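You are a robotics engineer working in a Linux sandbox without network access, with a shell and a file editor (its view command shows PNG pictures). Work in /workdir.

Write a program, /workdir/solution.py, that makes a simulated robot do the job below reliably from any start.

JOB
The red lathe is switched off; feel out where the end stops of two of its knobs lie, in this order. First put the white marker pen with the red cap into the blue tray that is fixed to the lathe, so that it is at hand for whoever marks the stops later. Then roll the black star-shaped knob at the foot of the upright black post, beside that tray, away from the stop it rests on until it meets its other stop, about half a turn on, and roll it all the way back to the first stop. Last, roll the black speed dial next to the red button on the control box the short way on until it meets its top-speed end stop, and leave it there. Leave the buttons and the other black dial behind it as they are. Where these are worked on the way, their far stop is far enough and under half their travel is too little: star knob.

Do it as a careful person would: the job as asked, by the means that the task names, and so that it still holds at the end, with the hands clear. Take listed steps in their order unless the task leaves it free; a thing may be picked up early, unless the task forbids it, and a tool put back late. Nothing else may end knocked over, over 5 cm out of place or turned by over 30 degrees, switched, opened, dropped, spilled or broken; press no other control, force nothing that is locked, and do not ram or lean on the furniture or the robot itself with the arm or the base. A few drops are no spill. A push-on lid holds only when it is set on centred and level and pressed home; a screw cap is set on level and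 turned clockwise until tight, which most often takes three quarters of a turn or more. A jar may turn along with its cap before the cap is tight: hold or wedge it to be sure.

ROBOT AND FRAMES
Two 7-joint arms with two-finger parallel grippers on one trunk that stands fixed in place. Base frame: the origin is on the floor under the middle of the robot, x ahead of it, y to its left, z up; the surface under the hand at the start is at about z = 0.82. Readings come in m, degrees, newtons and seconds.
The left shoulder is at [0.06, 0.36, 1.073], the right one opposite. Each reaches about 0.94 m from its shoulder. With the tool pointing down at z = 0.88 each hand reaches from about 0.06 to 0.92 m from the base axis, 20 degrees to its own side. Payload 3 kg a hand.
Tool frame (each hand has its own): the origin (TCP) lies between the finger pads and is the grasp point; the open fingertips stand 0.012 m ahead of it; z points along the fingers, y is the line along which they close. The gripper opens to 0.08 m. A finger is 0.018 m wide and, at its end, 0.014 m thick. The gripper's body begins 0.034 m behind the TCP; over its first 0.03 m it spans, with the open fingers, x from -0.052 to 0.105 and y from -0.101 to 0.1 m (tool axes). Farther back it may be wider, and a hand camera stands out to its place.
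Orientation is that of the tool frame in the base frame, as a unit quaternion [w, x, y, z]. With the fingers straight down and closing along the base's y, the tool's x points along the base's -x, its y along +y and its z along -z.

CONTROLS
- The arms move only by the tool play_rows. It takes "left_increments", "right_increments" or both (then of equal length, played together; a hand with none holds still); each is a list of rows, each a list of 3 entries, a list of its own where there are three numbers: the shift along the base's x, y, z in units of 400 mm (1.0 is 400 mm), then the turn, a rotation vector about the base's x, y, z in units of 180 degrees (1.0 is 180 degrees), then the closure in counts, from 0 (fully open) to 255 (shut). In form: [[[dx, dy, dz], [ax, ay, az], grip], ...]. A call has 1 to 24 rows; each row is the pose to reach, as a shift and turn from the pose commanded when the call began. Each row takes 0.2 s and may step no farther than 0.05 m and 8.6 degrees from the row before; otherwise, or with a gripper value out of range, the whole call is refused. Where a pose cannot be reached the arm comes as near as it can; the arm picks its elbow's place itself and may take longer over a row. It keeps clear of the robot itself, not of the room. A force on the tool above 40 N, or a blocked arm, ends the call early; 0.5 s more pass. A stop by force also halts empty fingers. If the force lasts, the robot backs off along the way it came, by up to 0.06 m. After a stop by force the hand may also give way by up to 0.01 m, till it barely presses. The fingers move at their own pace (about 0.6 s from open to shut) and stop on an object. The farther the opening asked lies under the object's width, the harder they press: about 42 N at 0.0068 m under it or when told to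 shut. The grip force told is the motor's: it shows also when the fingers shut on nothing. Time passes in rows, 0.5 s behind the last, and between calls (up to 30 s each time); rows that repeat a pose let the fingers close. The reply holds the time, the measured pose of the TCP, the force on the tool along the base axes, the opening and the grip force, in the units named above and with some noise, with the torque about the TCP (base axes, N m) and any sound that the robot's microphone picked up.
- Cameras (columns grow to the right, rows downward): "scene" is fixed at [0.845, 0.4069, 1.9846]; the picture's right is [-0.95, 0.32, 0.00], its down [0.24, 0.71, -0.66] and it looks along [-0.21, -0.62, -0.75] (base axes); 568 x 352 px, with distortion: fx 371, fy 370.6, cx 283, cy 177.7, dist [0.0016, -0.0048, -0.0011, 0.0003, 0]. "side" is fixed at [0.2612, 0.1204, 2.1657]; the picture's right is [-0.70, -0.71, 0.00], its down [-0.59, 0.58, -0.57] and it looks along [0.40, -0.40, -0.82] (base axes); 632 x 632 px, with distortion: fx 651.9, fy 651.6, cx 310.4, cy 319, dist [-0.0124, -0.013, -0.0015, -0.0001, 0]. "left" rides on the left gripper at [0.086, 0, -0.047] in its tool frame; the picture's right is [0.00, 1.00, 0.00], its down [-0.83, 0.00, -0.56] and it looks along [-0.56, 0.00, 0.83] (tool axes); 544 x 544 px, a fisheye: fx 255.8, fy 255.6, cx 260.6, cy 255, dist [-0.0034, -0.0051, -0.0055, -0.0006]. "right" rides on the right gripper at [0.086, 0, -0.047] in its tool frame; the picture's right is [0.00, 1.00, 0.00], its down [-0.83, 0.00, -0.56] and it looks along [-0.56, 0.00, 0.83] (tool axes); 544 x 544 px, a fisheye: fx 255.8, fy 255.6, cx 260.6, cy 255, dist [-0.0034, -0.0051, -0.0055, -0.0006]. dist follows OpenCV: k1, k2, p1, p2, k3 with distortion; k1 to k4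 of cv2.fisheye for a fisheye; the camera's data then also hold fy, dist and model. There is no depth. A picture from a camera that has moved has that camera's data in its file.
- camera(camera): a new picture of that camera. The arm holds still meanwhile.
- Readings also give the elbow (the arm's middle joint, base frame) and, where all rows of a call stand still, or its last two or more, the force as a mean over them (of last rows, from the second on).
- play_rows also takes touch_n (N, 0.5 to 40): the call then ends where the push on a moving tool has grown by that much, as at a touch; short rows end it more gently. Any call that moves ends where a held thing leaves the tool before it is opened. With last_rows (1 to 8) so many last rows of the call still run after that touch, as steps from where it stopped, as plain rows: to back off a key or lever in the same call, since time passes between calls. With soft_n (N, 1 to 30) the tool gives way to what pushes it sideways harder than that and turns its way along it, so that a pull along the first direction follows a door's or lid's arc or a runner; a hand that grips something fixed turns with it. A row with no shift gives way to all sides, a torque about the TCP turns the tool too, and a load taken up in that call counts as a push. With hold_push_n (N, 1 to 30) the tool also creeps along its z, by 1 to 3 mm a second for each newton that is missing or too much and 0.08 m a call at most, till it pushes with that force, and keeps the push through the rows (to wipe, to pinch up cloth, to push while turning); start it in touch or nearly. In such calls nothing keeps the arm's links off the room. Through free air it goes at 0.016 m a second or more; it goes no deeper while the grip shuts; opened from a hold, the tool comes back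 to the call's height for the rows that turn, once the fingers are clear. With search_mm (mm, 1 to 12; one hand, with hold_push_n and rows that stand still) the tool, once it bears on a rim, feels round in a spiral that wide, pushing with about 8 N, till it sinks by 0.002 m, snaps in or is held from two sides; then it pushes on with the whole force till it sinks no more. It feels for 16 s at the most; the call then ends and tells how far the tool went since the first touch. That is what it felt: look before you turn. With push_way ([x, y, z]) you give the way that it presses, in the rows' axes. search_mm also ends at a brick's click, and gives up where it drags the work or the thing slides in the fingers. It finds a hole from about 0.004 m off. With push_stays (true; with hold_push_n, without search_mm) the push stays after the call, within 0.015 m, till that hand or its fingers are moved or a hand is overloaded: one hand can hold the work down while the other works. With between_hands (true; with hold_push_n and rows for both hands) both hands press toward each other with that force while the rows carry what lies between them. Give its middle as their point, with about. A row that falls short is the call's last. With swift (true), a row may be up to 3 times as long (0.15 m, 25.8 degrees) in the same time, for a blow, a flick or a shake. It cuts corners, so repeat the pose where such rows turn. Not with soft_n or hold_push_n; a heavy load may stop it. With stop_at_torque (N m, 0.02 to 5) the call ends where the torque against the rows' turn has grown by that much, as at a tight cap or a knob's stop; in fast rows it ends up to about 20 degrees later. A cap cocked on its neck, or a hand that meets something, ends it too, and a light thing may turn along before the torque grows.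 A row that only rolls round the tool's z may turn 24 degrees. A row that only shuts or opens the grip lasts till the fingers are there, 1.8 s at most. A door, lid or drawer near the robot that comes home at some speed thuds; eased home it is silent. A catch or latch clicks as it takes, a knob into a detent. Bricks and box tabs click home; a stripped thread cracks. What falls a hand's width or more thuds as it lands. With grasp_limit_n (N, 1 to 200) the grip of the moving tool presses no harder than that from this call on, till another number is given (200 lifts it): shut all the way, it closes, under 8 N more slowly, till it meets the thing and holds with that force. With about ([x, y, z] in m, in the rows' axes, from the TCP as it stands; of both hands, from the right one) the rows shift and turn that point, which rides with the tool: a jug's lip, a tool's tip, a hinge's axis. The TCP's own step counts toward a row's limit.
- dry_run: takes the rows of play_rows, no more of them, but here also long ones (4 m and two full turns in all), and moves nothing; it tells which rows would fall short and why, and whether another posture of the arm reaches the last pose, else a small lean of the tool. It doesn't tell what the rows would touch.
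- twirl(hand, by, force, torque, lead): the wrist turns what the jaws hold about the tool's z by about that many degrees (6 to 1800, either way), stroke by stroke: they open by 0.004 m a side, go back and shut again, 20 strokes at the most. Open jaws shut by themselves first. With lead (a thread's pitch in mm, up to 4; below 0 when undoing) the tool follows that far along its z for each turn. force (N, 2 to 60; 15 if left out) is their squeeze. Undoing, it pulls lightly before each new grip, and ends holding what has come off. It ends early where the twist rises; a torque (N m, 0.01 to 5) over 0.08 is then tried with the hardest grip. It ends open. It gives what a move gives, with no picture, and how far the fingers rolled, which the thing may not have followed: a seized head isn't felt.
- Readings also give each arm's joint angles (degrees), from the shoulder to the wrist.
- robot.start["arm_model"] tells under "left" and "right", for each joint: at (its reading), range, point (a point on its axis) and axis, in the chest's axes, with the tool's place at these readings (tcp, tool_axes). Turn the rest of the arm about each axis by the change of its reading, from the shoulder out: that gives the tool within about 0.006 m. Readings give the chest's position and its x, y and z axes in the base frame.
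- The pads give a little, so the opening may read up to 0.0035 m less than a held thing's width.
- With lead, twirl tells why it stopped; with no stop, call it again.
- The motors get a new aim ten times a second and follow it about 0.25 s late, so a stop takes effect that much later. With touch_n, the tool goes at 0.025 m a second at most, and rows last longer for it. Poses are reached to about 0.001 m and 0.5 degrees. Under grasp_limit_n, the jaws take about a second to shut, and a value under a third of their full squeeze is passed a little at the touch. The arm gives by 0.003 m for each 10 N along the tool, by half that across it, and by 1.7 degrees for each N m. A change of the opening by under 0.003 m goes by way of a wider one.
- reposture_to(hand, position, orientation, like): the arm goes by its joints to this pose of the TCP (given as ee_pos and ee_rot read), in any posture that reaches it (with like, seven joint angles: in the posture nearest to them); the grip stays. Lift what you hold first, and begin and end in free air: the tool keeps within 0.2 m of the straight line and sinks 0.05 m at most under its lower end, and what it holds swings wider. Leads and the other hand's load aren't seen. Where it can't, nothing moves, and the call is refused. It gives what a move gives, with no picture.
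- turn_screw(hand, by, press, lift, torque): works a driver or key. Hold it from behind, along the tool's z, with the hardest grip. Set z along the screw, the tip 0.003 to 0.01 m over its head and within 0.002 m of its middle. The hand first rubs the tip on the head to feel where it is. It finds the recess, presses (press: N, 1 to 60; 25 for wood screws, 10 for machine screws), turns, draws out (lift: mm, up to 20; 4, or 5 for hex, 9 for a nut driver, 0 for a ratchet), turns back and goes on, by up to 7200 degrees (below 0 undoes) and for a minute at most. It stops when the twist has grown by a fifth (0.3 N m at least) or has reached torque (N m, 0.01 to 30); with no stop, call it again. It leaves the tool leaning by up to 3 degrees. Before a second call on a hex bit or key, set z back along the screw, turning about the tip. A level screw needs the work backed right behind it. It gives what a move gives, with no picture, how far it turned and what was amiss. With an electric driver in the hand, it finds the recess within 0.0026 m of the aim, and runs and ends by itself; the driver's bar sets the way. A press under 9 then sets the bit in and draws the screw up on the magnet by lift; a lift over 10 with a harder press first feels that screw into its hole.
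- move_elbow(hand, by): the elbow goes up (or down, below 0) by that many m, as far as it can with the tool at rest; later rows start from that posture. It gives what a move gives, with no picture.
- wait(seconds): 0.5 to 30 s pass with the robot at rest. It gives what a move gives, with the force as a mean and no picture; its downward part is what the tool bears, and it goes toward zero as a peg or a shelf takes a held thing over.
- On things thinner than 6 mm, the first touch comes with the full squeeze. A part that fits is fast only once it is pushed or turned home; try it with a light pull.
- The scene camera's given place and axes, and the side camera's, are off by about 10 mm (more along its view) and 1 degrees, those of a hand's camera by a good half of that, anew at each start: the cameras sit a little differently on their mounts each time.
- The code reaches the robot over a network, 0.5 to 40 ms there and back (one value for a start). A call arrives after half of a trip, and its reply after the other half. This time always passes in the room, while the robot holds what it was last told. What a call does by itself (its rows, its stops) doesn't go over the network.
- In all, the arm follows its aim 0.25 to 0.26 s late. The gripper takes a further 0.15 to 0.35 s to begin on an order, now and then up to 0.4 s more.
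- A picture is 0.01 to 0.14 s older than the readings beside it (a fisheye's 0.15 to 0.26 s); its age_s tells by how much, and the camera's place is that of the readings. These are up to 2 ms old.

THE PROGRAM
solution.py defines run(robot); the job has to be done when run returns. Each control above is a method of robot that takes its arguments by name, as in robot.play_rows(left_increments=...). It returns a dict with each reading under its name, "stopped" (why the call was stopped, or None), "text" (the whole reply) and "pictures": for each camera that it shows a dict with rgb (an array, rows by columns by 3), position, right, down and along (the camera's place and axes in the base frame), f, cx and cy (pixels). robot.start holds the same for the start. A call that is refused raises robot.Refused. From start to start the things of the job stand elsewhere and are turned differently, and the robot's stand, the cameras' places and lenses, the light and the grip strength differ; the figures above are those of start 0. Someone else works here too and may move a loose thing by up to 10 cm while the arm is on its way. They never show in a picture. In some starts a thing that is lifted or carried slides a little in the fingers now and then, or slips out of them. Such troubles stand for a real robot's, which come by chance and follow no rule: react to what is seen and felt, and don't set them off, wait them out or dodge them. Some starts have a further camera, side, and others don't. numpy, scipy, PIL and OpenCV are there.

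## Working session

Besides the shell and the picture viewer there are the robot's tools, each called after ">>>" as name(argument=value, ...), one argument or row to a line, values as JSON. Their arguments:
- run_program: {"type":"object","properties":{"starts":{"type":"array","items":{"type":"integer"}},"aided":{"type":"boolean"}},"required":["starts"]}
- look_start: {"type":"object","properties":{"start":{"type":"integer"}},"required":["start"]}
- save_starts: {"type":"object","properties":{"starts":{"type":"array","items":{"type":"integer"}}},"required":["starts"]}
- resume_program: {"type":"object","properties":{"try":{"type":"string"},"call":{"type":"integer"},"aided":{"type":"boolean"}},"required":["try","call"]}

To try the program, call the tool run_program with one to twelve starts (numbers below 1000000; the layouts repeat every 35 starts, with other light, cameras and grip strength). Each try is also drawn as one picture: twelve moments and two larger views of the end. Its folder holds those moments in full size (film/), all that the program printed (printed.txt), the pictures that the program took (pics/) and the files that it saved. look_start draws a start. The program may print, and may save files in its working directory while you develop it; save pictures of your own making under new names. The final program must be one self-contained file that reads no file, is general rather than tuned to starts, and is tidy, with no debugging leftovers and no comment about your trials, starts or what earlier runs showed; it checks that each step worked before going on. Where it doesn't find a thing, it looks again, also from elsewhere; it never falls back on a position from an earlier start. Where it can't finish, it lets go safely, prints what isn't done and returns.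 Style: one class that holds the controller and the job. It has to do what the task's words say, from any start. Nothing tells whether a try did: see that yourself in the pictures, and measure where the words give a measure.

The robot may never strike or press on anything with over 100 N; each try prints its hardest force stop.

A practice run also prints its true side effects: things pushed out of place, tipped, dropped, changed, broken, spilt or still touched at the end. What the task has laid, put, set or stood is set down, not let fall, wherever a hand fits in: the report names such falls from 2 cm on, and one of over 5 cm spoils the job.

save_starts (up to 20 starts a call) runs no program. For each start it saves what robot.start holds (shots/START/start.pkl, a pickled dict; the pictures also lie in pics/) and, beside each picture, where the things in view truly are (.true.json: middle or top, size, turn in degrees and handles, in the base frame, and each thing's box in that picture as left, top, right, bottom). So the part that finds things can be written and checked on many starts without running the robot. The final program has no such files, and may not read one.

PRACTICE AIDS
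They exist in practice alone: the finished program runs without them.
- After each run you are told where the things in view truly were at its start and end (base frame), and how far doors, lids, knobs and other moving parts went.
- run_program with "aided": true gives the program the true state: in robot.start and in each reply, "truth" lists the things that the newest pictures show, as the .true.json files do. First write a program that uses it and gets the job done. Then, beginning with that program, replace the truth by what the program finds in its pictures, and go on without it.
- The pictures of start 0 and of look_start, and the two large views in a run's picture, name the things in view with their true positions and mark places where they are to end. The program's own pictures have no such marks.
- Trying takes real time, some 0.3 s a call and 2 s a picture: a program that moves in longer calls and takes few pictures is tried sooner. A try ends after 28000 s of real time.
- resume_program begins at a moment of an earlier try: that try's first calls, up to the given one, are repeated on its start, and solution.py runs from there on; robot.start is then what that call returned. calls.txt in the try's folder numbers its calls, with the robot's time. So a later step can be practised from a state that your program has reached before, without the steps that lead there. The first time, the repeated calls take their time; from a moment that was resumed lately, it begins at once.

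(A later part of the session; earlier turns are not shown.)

```bash
cd /workdir && ls && cat src/0_head.py src/1_motion.py
```

```text
base.py
cam.py
fake.py
geo.py
kin.py
mont.py
pics
runs
shots
solution.py
src
start0
t.py
truth.py
v
x0.npy
zoom.py
"""Puts the marker pen into the lathe's tray, then feels out the end stops of two knobs.

The right arm does the work and its hand camera finds everything. Lengths are in
metres and angles in degrees. Lathe axes: x away from the operator, y along the bed
toward the tailstock, z up.
"""
import cv2
import numpy as np
from scipy.optimize import least_squares
from scipy.spatial.transform import Rotation

X, Y, Z = np.eye(3)

BENCH_Z = 0.82
FULL_OPENING = 0.08
FINGERTIP = 0.012
FINGER_HALF_WIDTH = 0.009

# The pen, along its axis from its middle; the cap is at the positive end.
PEN_HALF = 0.0675
PEN_RADIUS = 0.009
PEN_BARREL = (-0.061, 0.018)

# The lathe's parts in its own axes, from the middle of the tray's floor.
TRAY_OVER_BENCH = 0.148
TRAY_HALF = np.array([0.056, 0.0735])
TRAY_DEPTH = 0.027
TRAY_CORNER = 0.012
TRAY_DIAGONAL = 122.0
GREEN_BUTTON = np.array([0.121, -0.266, 0.2485])
RED_BUTTON = np.array([0.121, -0.302, 0.2485])
BUTTON_RADIUS = 0.011
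DIAL_TOP = np.array([0.125, -0.347, 0.2585])
DIAL_WIDTH = 0.026
DIAL_LAST_MARK = 135.0
KNOB_FACE = np.array([0.040, -0.1765, 0.030])
KNOB_HEADING = 30.0
KNOB_TRAVEL = 180.0


def unit(vector):
    return vector / np.maximum(np.linalg.norm(vector, axis=-1, keepdims=True), 1e-12)


def spin(axis, angle):
    """The matrix of a turn about an axis."""
    return cv2.Rodrigues(np.asarray(axis, float) * np.radians(angle))[0]


def level(angle):
    """Level unit vectors with the given headings."""
    angle = np.radians(angle)
    return np.stack([np.cos(angle), np.sin(angle), np.zeros_like(angle)], -1)


def aim(heading, pitch, roll):
    """A tool orientation. Pitch 90 points down; with roll 0 the camera is under the hand."""
    return spin(Z, heading) @ spin(Y, pitch + 90) @ spin(Z, roll)


def wrap(angle, period=360.0):
    return (angle + period / 2) % period - period / 2


class LatheJob:
    """The controller of the right arm, its vision, and the job."""

    class Trouble(Exception):
        """A step can't be done or didn't work."""

    def __init__(self, robot):
        self.robot = robot
        self.reading = robot.start
        self.model = {key: np.array(value, float) for key, value in robot.start["arm_model"]["right"].items()}
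        self.chest = np.array(robot.start["chest position"], float)
        self.shoulder = self.chest + self.model["point"][0]
        self.pos, self.rot = self.measured()
        self.closure = 0
        self.rng = np.random.default_rng(0)
        self.views = []
        self.matches = []
        self.mount = np.zeros(6)
        self.bench_z = BENCH_Z
        self.tray = None
        self.yaw = 0.0

    # ------------------------------------------------------------------ readings

    def measured(self):
        w, x, y, z = self.reading["right_ee_rot"]
        return np.array(self.reading["right_ee_pos"], float), Rotation.from_quat([x, y, z, w]).as_matrix()

    def joints(self):
        return np.array(self.reading["right_joint angles"], float)

    def opening(self):
        return self.reading["right_opening"]

    def load(self, samples=1):
        """The mean force and torque on the tool at rest."""
        forces, torques = [], []
        for _ in range(samples):
            self.reading = self.robot.wait(seconds=0.5)
            forces.append(self.reading.get("right_mean force", self.reading["right_force"]))
            torques.append(self.reading["right_moment"])
        return np.mean(forces, 0), np.mean(torques, 0)

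    # ------------------------------------------------------------------ postures

    def chain(self, joints):
        """The tool's position and axes and the elbow's position at these joint angles."""
        model, turn, shift, elbow = self.model, np.eye(3), self.chest, None
        for index, point in enumerate(model["point"]):
            if index == 3:
                elbow = turn @ point + shift
            step = spin(model["axis"][index], joints[index] - model["at"][index])
            shift = shift + turn @ (point - step @ point)
            turn = turn @ step
        return turn @ model["tcp"] + shift, turn @ model["tool_axes"].T, elbow

    def posture(self, pos, rot, seed):
        """Joint angles for a pose, and their strain (0 is comfortable, over 10 is no use).

        The elbow is kept on the inner side of the shoulder, where the room is free.
        """
        low, high = self.model["range"].T
        margin = np.array([15, 15, 15, 8, 15, 15, 15])

        def misfit(joints):
            tool, axes, elbow = self.chain(joints)
            inward = elbow[1] - self.shoulder[1]
            return np.concatenate([
                (tool - pos) * 1000, cv2.Rodrigues(axes @ rot.T)[0].ravel() * 300,
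                [(inward - np.clip(inward, 0.07, 0.22)) * 30, max(0.0, 10 - joints[1]) * 0.2,
                 max(0.0, 45 - joints[3]) * 0.2],
                np.maximum(0, margin - np.minimum(joints - low, high - joints)) * 0.3,
                (joints - seed) * 0.001])

        fit = least_squares(misfit, np.clip(seed, low + 1, high - 1), bounds=(low, high), x_scale=50,
                            ftol=1e-3, max_nfev=60)
        return fit.x, fit.cost

    def best_posture(self, pos, rot, wrist_over=False):
        """The easiest posture for a pose, with the wrist under the tool's axis or over it."""
        found = []
        for shoulder in ([40, 25, -40], [110, 30, -90]):
            seed = np.array(shoulder + [110, 135 if wrist_over else 15, 45, 0], float)
            rest = self.chain(seed)[1].T @ rot
            seed[6] = wrap(np.degrees(np.arctan2(rest[1, 0] - rest[0, 1], rest[0, 0] + rest[1, 1])) + 45) - 45
            for other_way in (0, -np.sign(seed[6] + 45) * 360)[:1 + (abs(seed[6] + 45) > 110)]:
                joints, strain = self.posture(pos, rot, seed + np.eye(7)[6] * other_way)
                if (abs(joints[4]) > 100) != wrist_over and joints[5] < 0:
                    strain += 20
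                found.append((strain + 0.002 * np.abs(joints - self.joints()).max(), joints))
        strain, joints = min(found, key=lambda entry: entry[0])
        return joints, strain

    def is_safe_swing(self, start, end):
        """Whether turning the joints evenly keeps the elbow in and the tool near a straight line."""
        poses = [self.chain(start + (end - start) * share) for share in np.linspace(0, 1, 15)]
        tools, elbows = np.array([pose[0] for pose in poses]), np.array([pose[2] for pose in poses])
        way = unit(tools[-1] - tools[0])
        along = np.clip((tools - tools[0]) @ way, 0, np.linalg.norm(tools[-1] - tools[0]))
        stray = np.linalg.norm(tools - tools[0] - along[:, None] * way, axis=1).max()
        return (stray < 0.08 and tools[:, 2].min() > min(tools[0, 2], tools[-1, 2]) - 0.025
                and elbows[:, 1].min() > min(elbows[0, 1], self.shoulder[1]) - 0.015)

    # ------------------------------------------------------------------ motion

    def travel(self, pos, rot, wrist_over=False):
        """Goes through free air by the joints, so that the posture is the planned one."""
        joints, strain = self.best_posture(pos, rot, wrist_over)
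        if strain > 10:
            raise self.Trouble(f"the place {np.round(pos, 3)} is out of reach")
        self.swing(np.array(pos, float), rot, joints)

    def swing(self, pos, rot, joints, splits=3):
        start = self.joints()
        if not self.is_safe_swing(start, joints):
            if splits == 0:
                raise self.Trouble("there is no safe way for the arm")
            halfway = (start + joints) / 2
            via_pos, via_rot = (self.pos + pos) / 2, self.chain(halfway)[1]
            self.swing(via_pos, via_rot, self.posture(via_pos, via_rot, halfway)[0], splits - 1)
            self.swing(pos, rot, joints, splits - 1)
            return
        x, y, z, w = Rotation.from_matrix(rot).as_quat().tolist()
        self.reading = self.robot.reposture_to(hand="right", position=pos.tolist(), orientation=[w, x, y, z],
                                               like=joints.tolist())
        self.pos, self.rot = pos, rot
        if self.reading["stopped"]:
            self.pos, self.rot = self.measured()
            raise self.Trouble(self.reading["stopped"])

    def line(self, pos=None, rot=None, step=0.02, turn=5.0, hold=0, **options):
        """Moves the tool in a straight line; returns whether it went all the way."""
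        start_pos, start_rot = self.pos, self.rot
        shift = np.zeros(3) if pos is None else pos - start_pos
        twist = np.zeros(3) if rot is None else Rotation.from_matrix(rot @ start_rot.T).as_rotvec()
        count = int(np.ceil(max(np.linalg.norm(shift) / step, np.degrees(np.linalg.norm(twist)) / turn, 0.5)))
        shares = np.minimum(np.arange(1, count + hold + 1) / count, 1.0)
        done = 0.0
        for first in range(0, len(shares), 24):
            part = shares[first:first + 24]
            rows = [[(shift * share / 0.4).tolist(), (twist * share / np.pi).tolist(), self.closure]
                    for share in part - done]
            self.reading = self.robot.play_rows(right_increments=rows, **options)
            if self.reading["stopped"]:
                self.pos, self.rot = self.measured()
                return False
            done = part[-1]
            self.pos, self.rot = start_pos + shift * done, cv2.Rodrigues(twist * done)[0] @ start_rot
        return True

    def open_to(self, width):
        self.closure = int(round(255 * (1 - width / FULL_OPENING)))
        self.line(hold=3)

    def grip(self, force):
        """Shuts the fingers and returns the width that they hold."""
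        self.closure = 255
        self.line(hold=4, grasp_limit_n=force)
        return self.opening()

    def park_left_arm(self):
        shoulder = self.chest + self.robot.start["arm_model"]["left"]["point"][0]
        shift = shoulder + [0.26, -0.06, 0.36] - self.reading["left_ee_pos"]
        count = int(np.clip(np.ceil(np.linalg.norm(shift) / 0.035), 1, 24))
        rows = [[(shift * row / count / 0.4).tolist(), [0, 0, 0], 0] for row in range(1, count + 1)]
        self.reading = self.robot.play_rows(left_increments=rows)

    def on_lathe(self, place):
        return self.tray + spin(Z, self.yaw) @ place
```

```bash
cd /workdir && cat src/dev_aided.py && cat cam.py && cat fake.py truth.py geo.py mont.py
```

```text
    def look(self, tag=''):
        self.reading = self.robot.wait(seconds=0.5)
        r = self.robot.camera(camera="right")
        import pickle; pickle.dump({k:v for k,v in r.items() if k!='text'},open(f'snap_{tag}_right.pkl','wb'))
        for t in r.get('truth',[]): self.T[t['name']]=t
        self.show(tag)
    def show(s,tag=''):
        l=s.reading;h='right'; print(tag,'t',l['time'],'dp',((np.array(l[h+'_ee_pos'])-s.pos)*1e3).round(1),'F',l[h+'_force'],'M',l[h+'_moment'],'op',l[h+'_opening'],l[h+'_gripper_force'],'q',np.round(l[h+'_joint angles']).astype(int).tolist(),'ey',l['right_elbow'][1],l['stopped'] or '')
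    def now(s,name): return [t['now'] for t in s.reading.get('truth',[]) if t['name']==name]
    def run(s):
        s.T={t['name']:t for t in s.robot.start['truth']}
        s.tray=np.array(s.T['blue dust tray']['top'])
        s.park_left_arm()
        for i,(p,a) in enumerate([([0.68,-0.20,1.28],(0,85,0)),([0.62,-0.12,1.16],(10,80,75)),([0.64,-0.20,1.16],(0,70,-70)),([0.70,-0.25,1.28],(0,25,-140))]):
            s.travel(p,aim(*a)); s.look(f's{i}')
        s.travel(s.on_lathe(DIAL_TOP+[-0.10,0.02,0.06]),aim(-5,30,-150)); s.look('s4')
        s.travel(s.on_lathe(np.array([-0.04,-0.02,0.17])),aim(15,50,-150)); s.look('s5')
        s.travel(s.on_lathe(np.array([-0.03,0.03,0.14])),aim(20,65,-80)); s.look('s6')
        s.travel([0.50,-0.16,1.12],aim(0,90,0)); s.look('s7')
        for attempt in range(3):
            for k in range(3):
                t=s.T['marker pen'];c=np.array(t['centre']);best=[]
                for flip in (0,180):
                    for lean in (0,10,20):
                        R=aim(t['yaw']+flip,90+lean,0)
                        q,st=s.best_posture(c+[0,0,0.005],R); best.append((st+lean*0.1,lean,flip,R))
                st,lean,flip,R=min(best,key=lambda b:b[0]); print('grasp',st,lean,flip)
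                s.travel(c+[0,0,0.10]-R[:,0]*0.04*np.array([1,1,0]),R); s.look(f'h{attempt}{k}')
                if np.linalg.norm(c-s.T['marker pen']['centre'])<0.005: break
                print('MOVED',c,s.T['marker pen'])
            s.open_to(0.04)
            s.line(c+[0,0,0.04]); s.look(f'n{attempt}')
            z=0.82+0.002+0.012*np.cos(np.radians(lean))+0.009*np.sin(np.radians(lean))
            s.line(np.array([c[0],c[1],z]),step=0.01,touch_n=6); s.show('down')
            s.grip(30); s.show('grip')
            s.line(s.pos+[0,0,0.06]); s.look(f'g{attempt}'); print(s.T['marker pen'],s.pos)
            off=s.rot.T@(c-[c[0],c[1],z])
            Rt=spin(level(TRAY_DIAGONAL),-12)@aim(TRAY_DIAGONAL+180,90+lean,0)
            try:
                if s.opening()<0.01: raise s.Trouble('lost')
                s.travel([0.6,-0.15,1.04],Rt); s.show('via')
                s.travel(s.tray+[0,0,0.07],Rt); s.look(f'c{attempt}'); print(s.T['marker pen'],s.pos)
                if s.opening()<0.01: raise s.Trouble('lost')
                s.line(s.tray+[0,0,0.035]-Rt@off); ok=s.line(s.tray+[0,0,0.007]-Rt@off,step=0.004,touch_n=3); s.show('set'); print(s.pos)
                s.open_to(0.03); s.line(s.pos+[0,0,0.09]); s.look('r'); print(s.T['marker pen'])
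                break
            except s.Trouble as e:
                print('TROUBLE',e,s.reading['text'][-500:]); s.open_to(0.08); s.travel([0.50,-0.16,1.12],aim(0,90,0)); s.look(f'l{attempt}');print(s.T['marker pen'])
        s.open_to(0.055)
        A=level(30.);K=s.on_lathe(KNOB_FACE)+0.003*A
        s.travel(K-0.16*A+[0,0.05,0.15],aim(20,55,-60)); s.look('r2')
        s.travel(K-0.14*A+[0,0,0.12],aim(30,5,-250),True); s.show('flip')
        s.travel(K-0.10*A,aim(30,0,-270),True); s.show('k')
        s.line(K-0.07*A); s.look('k0')
        s.line(rot=aim(30,0,-335),turn=8); s.look('k1')
        s.line(rot=aim(30,0,-200),turn=8); s.look('k2')
        s.line(rot=aim(30,0,-156),turn=8)
        s.line(K,step=0.01,touch_n=6); s.grip(200); s.show('kgrip')
        R0=s.rot; 
        def ang(): 
            M=R0.T@s.measured()[1]; return wrap(np.degrees(np.arctan2(M[1,0],M[0,0]))+90)-90
        def turn(to,rate,tq):
            ok=s.line(rot=R0@spin(Z,to),turn=rate,stop_at_torque=tq); a=ang(); st=s.reading['stopped']; m0=np.dot(s.reading['right_moment'],A); f,m=s.load(2)
            print('turn',to,round(a,1),s.now('star knob'),'tq',round(m0,2),round(m@A,2),'F',f.round(1),s.opening(),s.reading['right_gripper_force'],(st or '')[:70]); return ok
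        turn(-10,2,1.3);turn(-60,6,1.3);turn(-165,8,0.6);turn(-195,1,0.35)
        turn(-90,8,0.6);turn(-12,6,1.2)
        for a in np.arange(-3,10,1.5):
            if not turn(a,0.75,1.0) or abs(np.dot(s.reading['right_moment'],A))>1.1: break
        s.pos,s.rot=s.measured(); s.open_to(0.055); s.line(K-0.07*A); s.line(rot=aim(30,0,-270),turn=8); s.look('k3')
        s.line(K-0.10*A)
        s.travel(K-0.14*A+[0,0,0.12],aim(30,5,-250),True); s.show('up')
        s.travel(K-0.16*A+[0,0.0,0.25],aim(0,42,-60)); s.show('unflip')
        D=s.on_lathe(DIAL_TOP)
        s.travel(D+[-0.10,0.0,0.045],aim(-10,30,-150)); s.look('d0')
        s.travel(D+[-0.05,0.0,0.06],aim(-10,40,-150)); s.look('d1')
        s.travel(D+[-0.12,0.0,0.12],aim(0,42,-150)); s.travel(D+[-0.12,0.0,0.12],aim(0,42,0))
        s.travel(D+[-0.03,0.0,0.04],aim(10,42,0)); s.open_to(0.033)
        s.line(D+[0,0,0.025]);s.line(D+[0,0,0.0005],step=0.005,touch_n=5); s.show('dial')
        for k in range(3):
            s.grip(25); f,m=s.load(); s.show('dgrip')
            ok=s.line(rot=aim(-10,42,0),turn=1.5,stop_at_torque=0.12); st=s.reading['stopped']; s.show('dturn'); f,m=s.load(2)
            print('dial',s.now('speed dial'),np.degrees(np.arctan2(s.rot[1,2],s.rot[0,2])).round(1),f.round(1),m.round(2))
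            s.open_to(0.033)
            if k<2: s.line(D+[0,0,0.0005],aim(10,42,0),turn=3)
        s.line(D+[0,0,0.03]); s.line(D+[-0.12,0,0.12]); s.open_to(0.08); s.travel(s.pos,aim(0,42,-150))
        s.travel(D+[-0.10,0.0,0.045],aim(-10,30,-150)); s.look('d2')
        s.travel(D+[-0.05,0.0,0.06],aim(-10,40,-150)); s.look('d3')
        s.travel([0.6,-0.25,1.3],aim(0,45,-120))

def run(robot):
    LatheJob(robot).run()
import numpy as np, cv2, pickle, glob
from scipy.spatial.transform import Rotation as Rot
from scipy.optimize import least_squares
class Cam:
    def __init__(s,p,x=np.zeros(9)):
        s.p=p; s.rgb=p['rgb']; s.set(x)
    def set(s,x):
        p=s.p; R=np.array([p['right'],p['down'],p['along']]).T
        u,_,vt=np.linalg.svd(R); R=u@vt
        s.R=R@Rot.from_rotvec(x[:3]).as_matrix(); s.t=np.array(p['position'])+R@x[3:6]
        e=x[6:] if len(x)>6 else np.zeros(3)
        s.f=np.array([p['f'],p['fy']])*(1+e[0]); s.c=np.array([p['cx']+e[1],p['cy']+e[2]]); s.k=np.array(p['dist'])
    def proj(s,P):
        v=(np.asarray(P)-s.t)@s.R; r=np.hypot(v[...,0],v[...,1])+1e-12; th=np.arctan2(r,v[...,2]); t2=th*th;k=s.k
        d=th*(1+t2*(k[0]+t2*(k[1]+t2*(k[2]+t2*k[3]))))
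        return v[...,:2]*(d/r)[...,None]*s.f+s.c
    def ray(s,uv):
        m=(np.asarray(uv,float)-s.c)/s.f; d=np.linalg.norm(m,axis=-1)+1e-12; th=d.copy();k=s.k
        for _ in range(6):
            t2=th*th; th=d/(1+t2*(k[0]+t2*(k[1]+t2*(k[2]+t2*k[3]))))
        v=np.concatenate([m*(np.sin(th)/d)[...,None],np.cos(th)[...,None]],-1)
        return v@s.R.T
    def plane(s,o,a,b,n,res):
        g=np.meshgrid((np.arange(n[0])-(n[0]-1)/2)*res,(np.arange(n[1])-(n[1]-1)/2)*res)
        P=np.asarray(o)+g[0][...,None]*np.asarray(a)+g[1][...,None]*np.asarray(b)
        uv=s.proj(P).astype(np.float32)
        return cv2.remap(s.rgb,uv[...,0],uv[...,1],cv2.INTER_CUBIC)
def tri(cams,uvs):
    A=np.zeros((3,3));b=np.zeros(3)
    for c,u in zip(cams,uvs):
        d=c.ray(u);M=np.eye(3)-np.outer(d,d);A+=M;b+=M@c.t
    P=np.linalg.solve(A,b);return P,[round(float(np.linalg.norm(c.proj(P)-u)),1) for c,u in zip(cams,uvs)]
def valid(p):
    h,w=p['rgb'].shape[:2];y,x=np.mgrid[:h,:w]
    m=(np.hypot(x-p['cx'],y-p['cy'])<270)&(y<425-0.0008*(x-260)**2)
    m&=~((y>325)&(abs(abs(x-260)-130)<60))
    return m.astype(np.uint8)
def calib(cams,nx=9,verbose=True):
    sift=cv2.SIFT_create(contrastThreshold=0.015,enable_precise_upscale=True);F=[]
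    for c in cams:
        g=cv2.cvtColor(c.rgb,cv2.COLOR_RGB2GRAY)
        k,d=sift.detectAndCompute(g,valid(c.p)); F.append((np.array([a.pt for a in k]),d))
    prs=[];bf=cv2.BFMatcher()
    for i in range(len(cams)):
        for j in range(i):
            m=[a for a,b in bf.knnMatch(F[i][1],F[j][1],k=2) if a.distance<0.7*b.distance]
            if len(m)<8 or np.linalg.norm(cams[i].t-cams[j].t)<0.02: continue
            prs.append([i,j,F[i][0][[a.queryIdx for a in m]],F[j][0][[a.trainIdx for a in m]]])
    def res(x,split=False):
        xx=np.zeros(9);xx[:nx]=x
        for c in cams:c.set(xx)
        o=[]
        for i,j,u,v in prs:
            a=cams[i].ray(u);b=cams[j].ray(v);t=cams[j].t-cams[i].t
            na=np.cross(t,a);nb=np.cross(t,b)
            o.append(256*(na*b).sum(1)/np.sqrt((na**2).sum(1)+(nb**2).sum(1)))
        return o if split else np.concatenate(o)
    x=np.zeros(nx)
    for gate,fs in((15,2),(3,.5),(1.5,.3)):
        for p,r in zip(prs,res(x,True)): k=abs(r)<gate;p[2]=p[2][k];p[3]=p[3][k]
        s=least_squares(res,x,loss='cauchy',f_scale=fs,x_scale=[.01,.01,.01,.005,.005,.005,.005,1,1][:nx]);x=s.x
    r=res(x)
    if verbose:
        sd=np.sqrt(np.diag(np.linalg.inv(s.jac.T@s.jac)))*r.std();k=np.array([57.3]*3+[1e3]*3+[100,1,1])[:nx]
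        print(len(r),'rms',r.std().round(2),(x*k).round(2),(sd*k).round(2))
    xx=np.zeros(9);xx[:nx]=x;return xx
def loadall(run):
    return {f.split('snap_')[1][:-10]:Cam(pickle.load(open(f,'rb'))['pictures']['right']) for f in sorted(glob.glob(f'runs/{run}/snap_*_right.pkl'))}
"""kinematic stand-in for the robot, to check postures and paths offline"""
import numpy as np, json, sys, importlib.util
from truth import *
from scipy.spatial.transform import Rotation
class Fake:
    class Refused(Exception): pass
    def __init__(s,n,mod):
        s.start=start(n); s.start['truth']=list(truth(n).values()); s.r=dict(s.start); s.j=mod.LatheJob(s); s.q=s.j.joints(); s.log=[]; s.t=0
        s.p,s.R=s.j.pos,s.j.rot
    def out(s):
        x,y,z,w=Rotation.from_matrix(s.R).as_quat()
        s.r=dict(s.r); s.r.update({'right_ee_pos':s.p.tolist(),'right_ee_rot':[w,x,y,z],'right_joint angles':s.q.tolist(),'right_elbow':s.j.chain(s.q)[2].round(3).tolist(),'right_opening':0.016}); return s.r
    def reposture_to(s,hand,position,orientation,like):
        q=np.array(like)
        for t in np.linspace(0,1,15): s.log.append(s.q+(q-s.q)*t)
        s.q=q; s.p=np.array(position); w,x,y,z=orientation; s.R=Rotation.from_quat([x,y,z,w]).as_matrix(); s.t+=1; return s.out()
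    def play_rows(s,right_increments=None,**k):
        if right_increments:
            p,R=s.p,s.R
            for r in right_increments[2::3]+right_increments[-1:]:
                s.p=p+np.array(r[0])*.4; s.R=Rotation.from_rotvec(np.array(r[1])*np.pi).as_matrix()@R
                s.q,c=s.j.posture(s.p,s.R,s.q)
                if c>10: print('ROW STRAIN',c,s.p,s.q.round())
        return s.out()
    def wait(s,seconds): return s.out()
    def camera(s,camera): return {'truth':[],'pictures':{'right':s.start['pictures']['right']}}
if __name__=='__main__':
    import solution,os,time
    for n in map(int,sys.argv[1:]):
        f=Fake(n,solution); os.chdir('/tmp'); t=time.time(); solution.run(f); os.chdir('/workdir')
        print('min elbow',min(f.j.chain(q)[2][1] for q in f.log),'repostures',f.t,'cpu',time.time()-t)
import json,glob,pickle,numpy as np
def truth(s):
    T={}
    for f in glob.glob(f'shots/{s}/pics/*.true.json'):
        for t in json.load(open(f))['things']: T[t['name']]=t
    return T
def start(s): return pickle.load(open(f'shots/{s}/start.pkl','rb'))
if __name__=='__main__':
  for s in range(40):
    T=truth(s); d=start(s)
    m=T.get('marker pen',{});t=T.get('blue dust tray',{});k=T.get('star knob',{});D=T.get('speed dial',{})
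    print(s,'M',m.get('centre'),m.get('yaw'),'T',t.get('top'),t.get('yaw'),'K',k.get('centre'),k.get('axis'),k.get('now'),'D',D.get('centre'),D.get('now'),''.join(c[:2] for c in d['pictures']), [n for n in T if n not in('marker pen','blue dust tray','star knob','speed dial')])
  for s in range(40):
    d=start(s);print(s,d['left_ee_pos'],d['right_ee_pos'],d['right_ee_rot'],d['chest position'],d['pictures']['scene']['position'],d['pictures']['scene']['rgb'].shape,d['pictures']['right']['rgb'].shape,d['pictures']['right']['f'],d['pictures']['right']['model'])
from cam import *
from mont import mont
np.set_printoptions(suppress=True,linewidth=160,precision=4)
def grid(im,res,step=0.01):
    im=im.copy();h,w=im.shape[:2]
    for i in range(-20,21):
        for j in range(-20,21):
            cv2.circle(im,(int(w/2+i*step/res),int(h/2+j*step/res)),2 if i%5==0 and j%5==0 else 1,(255,255,0) if i%5==0 and j%5==0 else (0,255,0),-1)
    return im
def gam(i,g=0.5): return (255*(i/255.)**g).astype(np.uint8)
X,Y,Z=np.eye(3)
import sys,pickle,cv2,numpy as np
def load(run,tag,c='right'): return pickle.load(open(f'runs/{run}/snap_{tag}_{c}.pkl','rb'))['pictures'][c]
def mont(ims,cols,name,s=1):
    ims=[cv2.resize(i,None,fx=s,fy=s,interpolation=cv2.INTER_CUBIC if s>1 else cv2.INTER_AREA) for i in ims]
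    h=max(i.shape[0] for i in ims);w=max(i.shape[1] for i in ims)
    rows=-(-len(ims)//cols);o=np.zeros((rows*h,cols*w,3),np.uint8)
    for k,i in enumerate(ims):
        if i.ndim==2: i=np.dstack([i]*3)
        o[k//cols*h:k//cols*h+i.shape[0],k%cols*w:k%cols*w+i.shape[1]]=i
    cv2.imwrite(name,o[...,::-1])
if __name__=='__main__':
    mont([load(sys.argv[1],t)['rgb'] for t in sys.argv[2].split(',')],3,'v/c.png')
```

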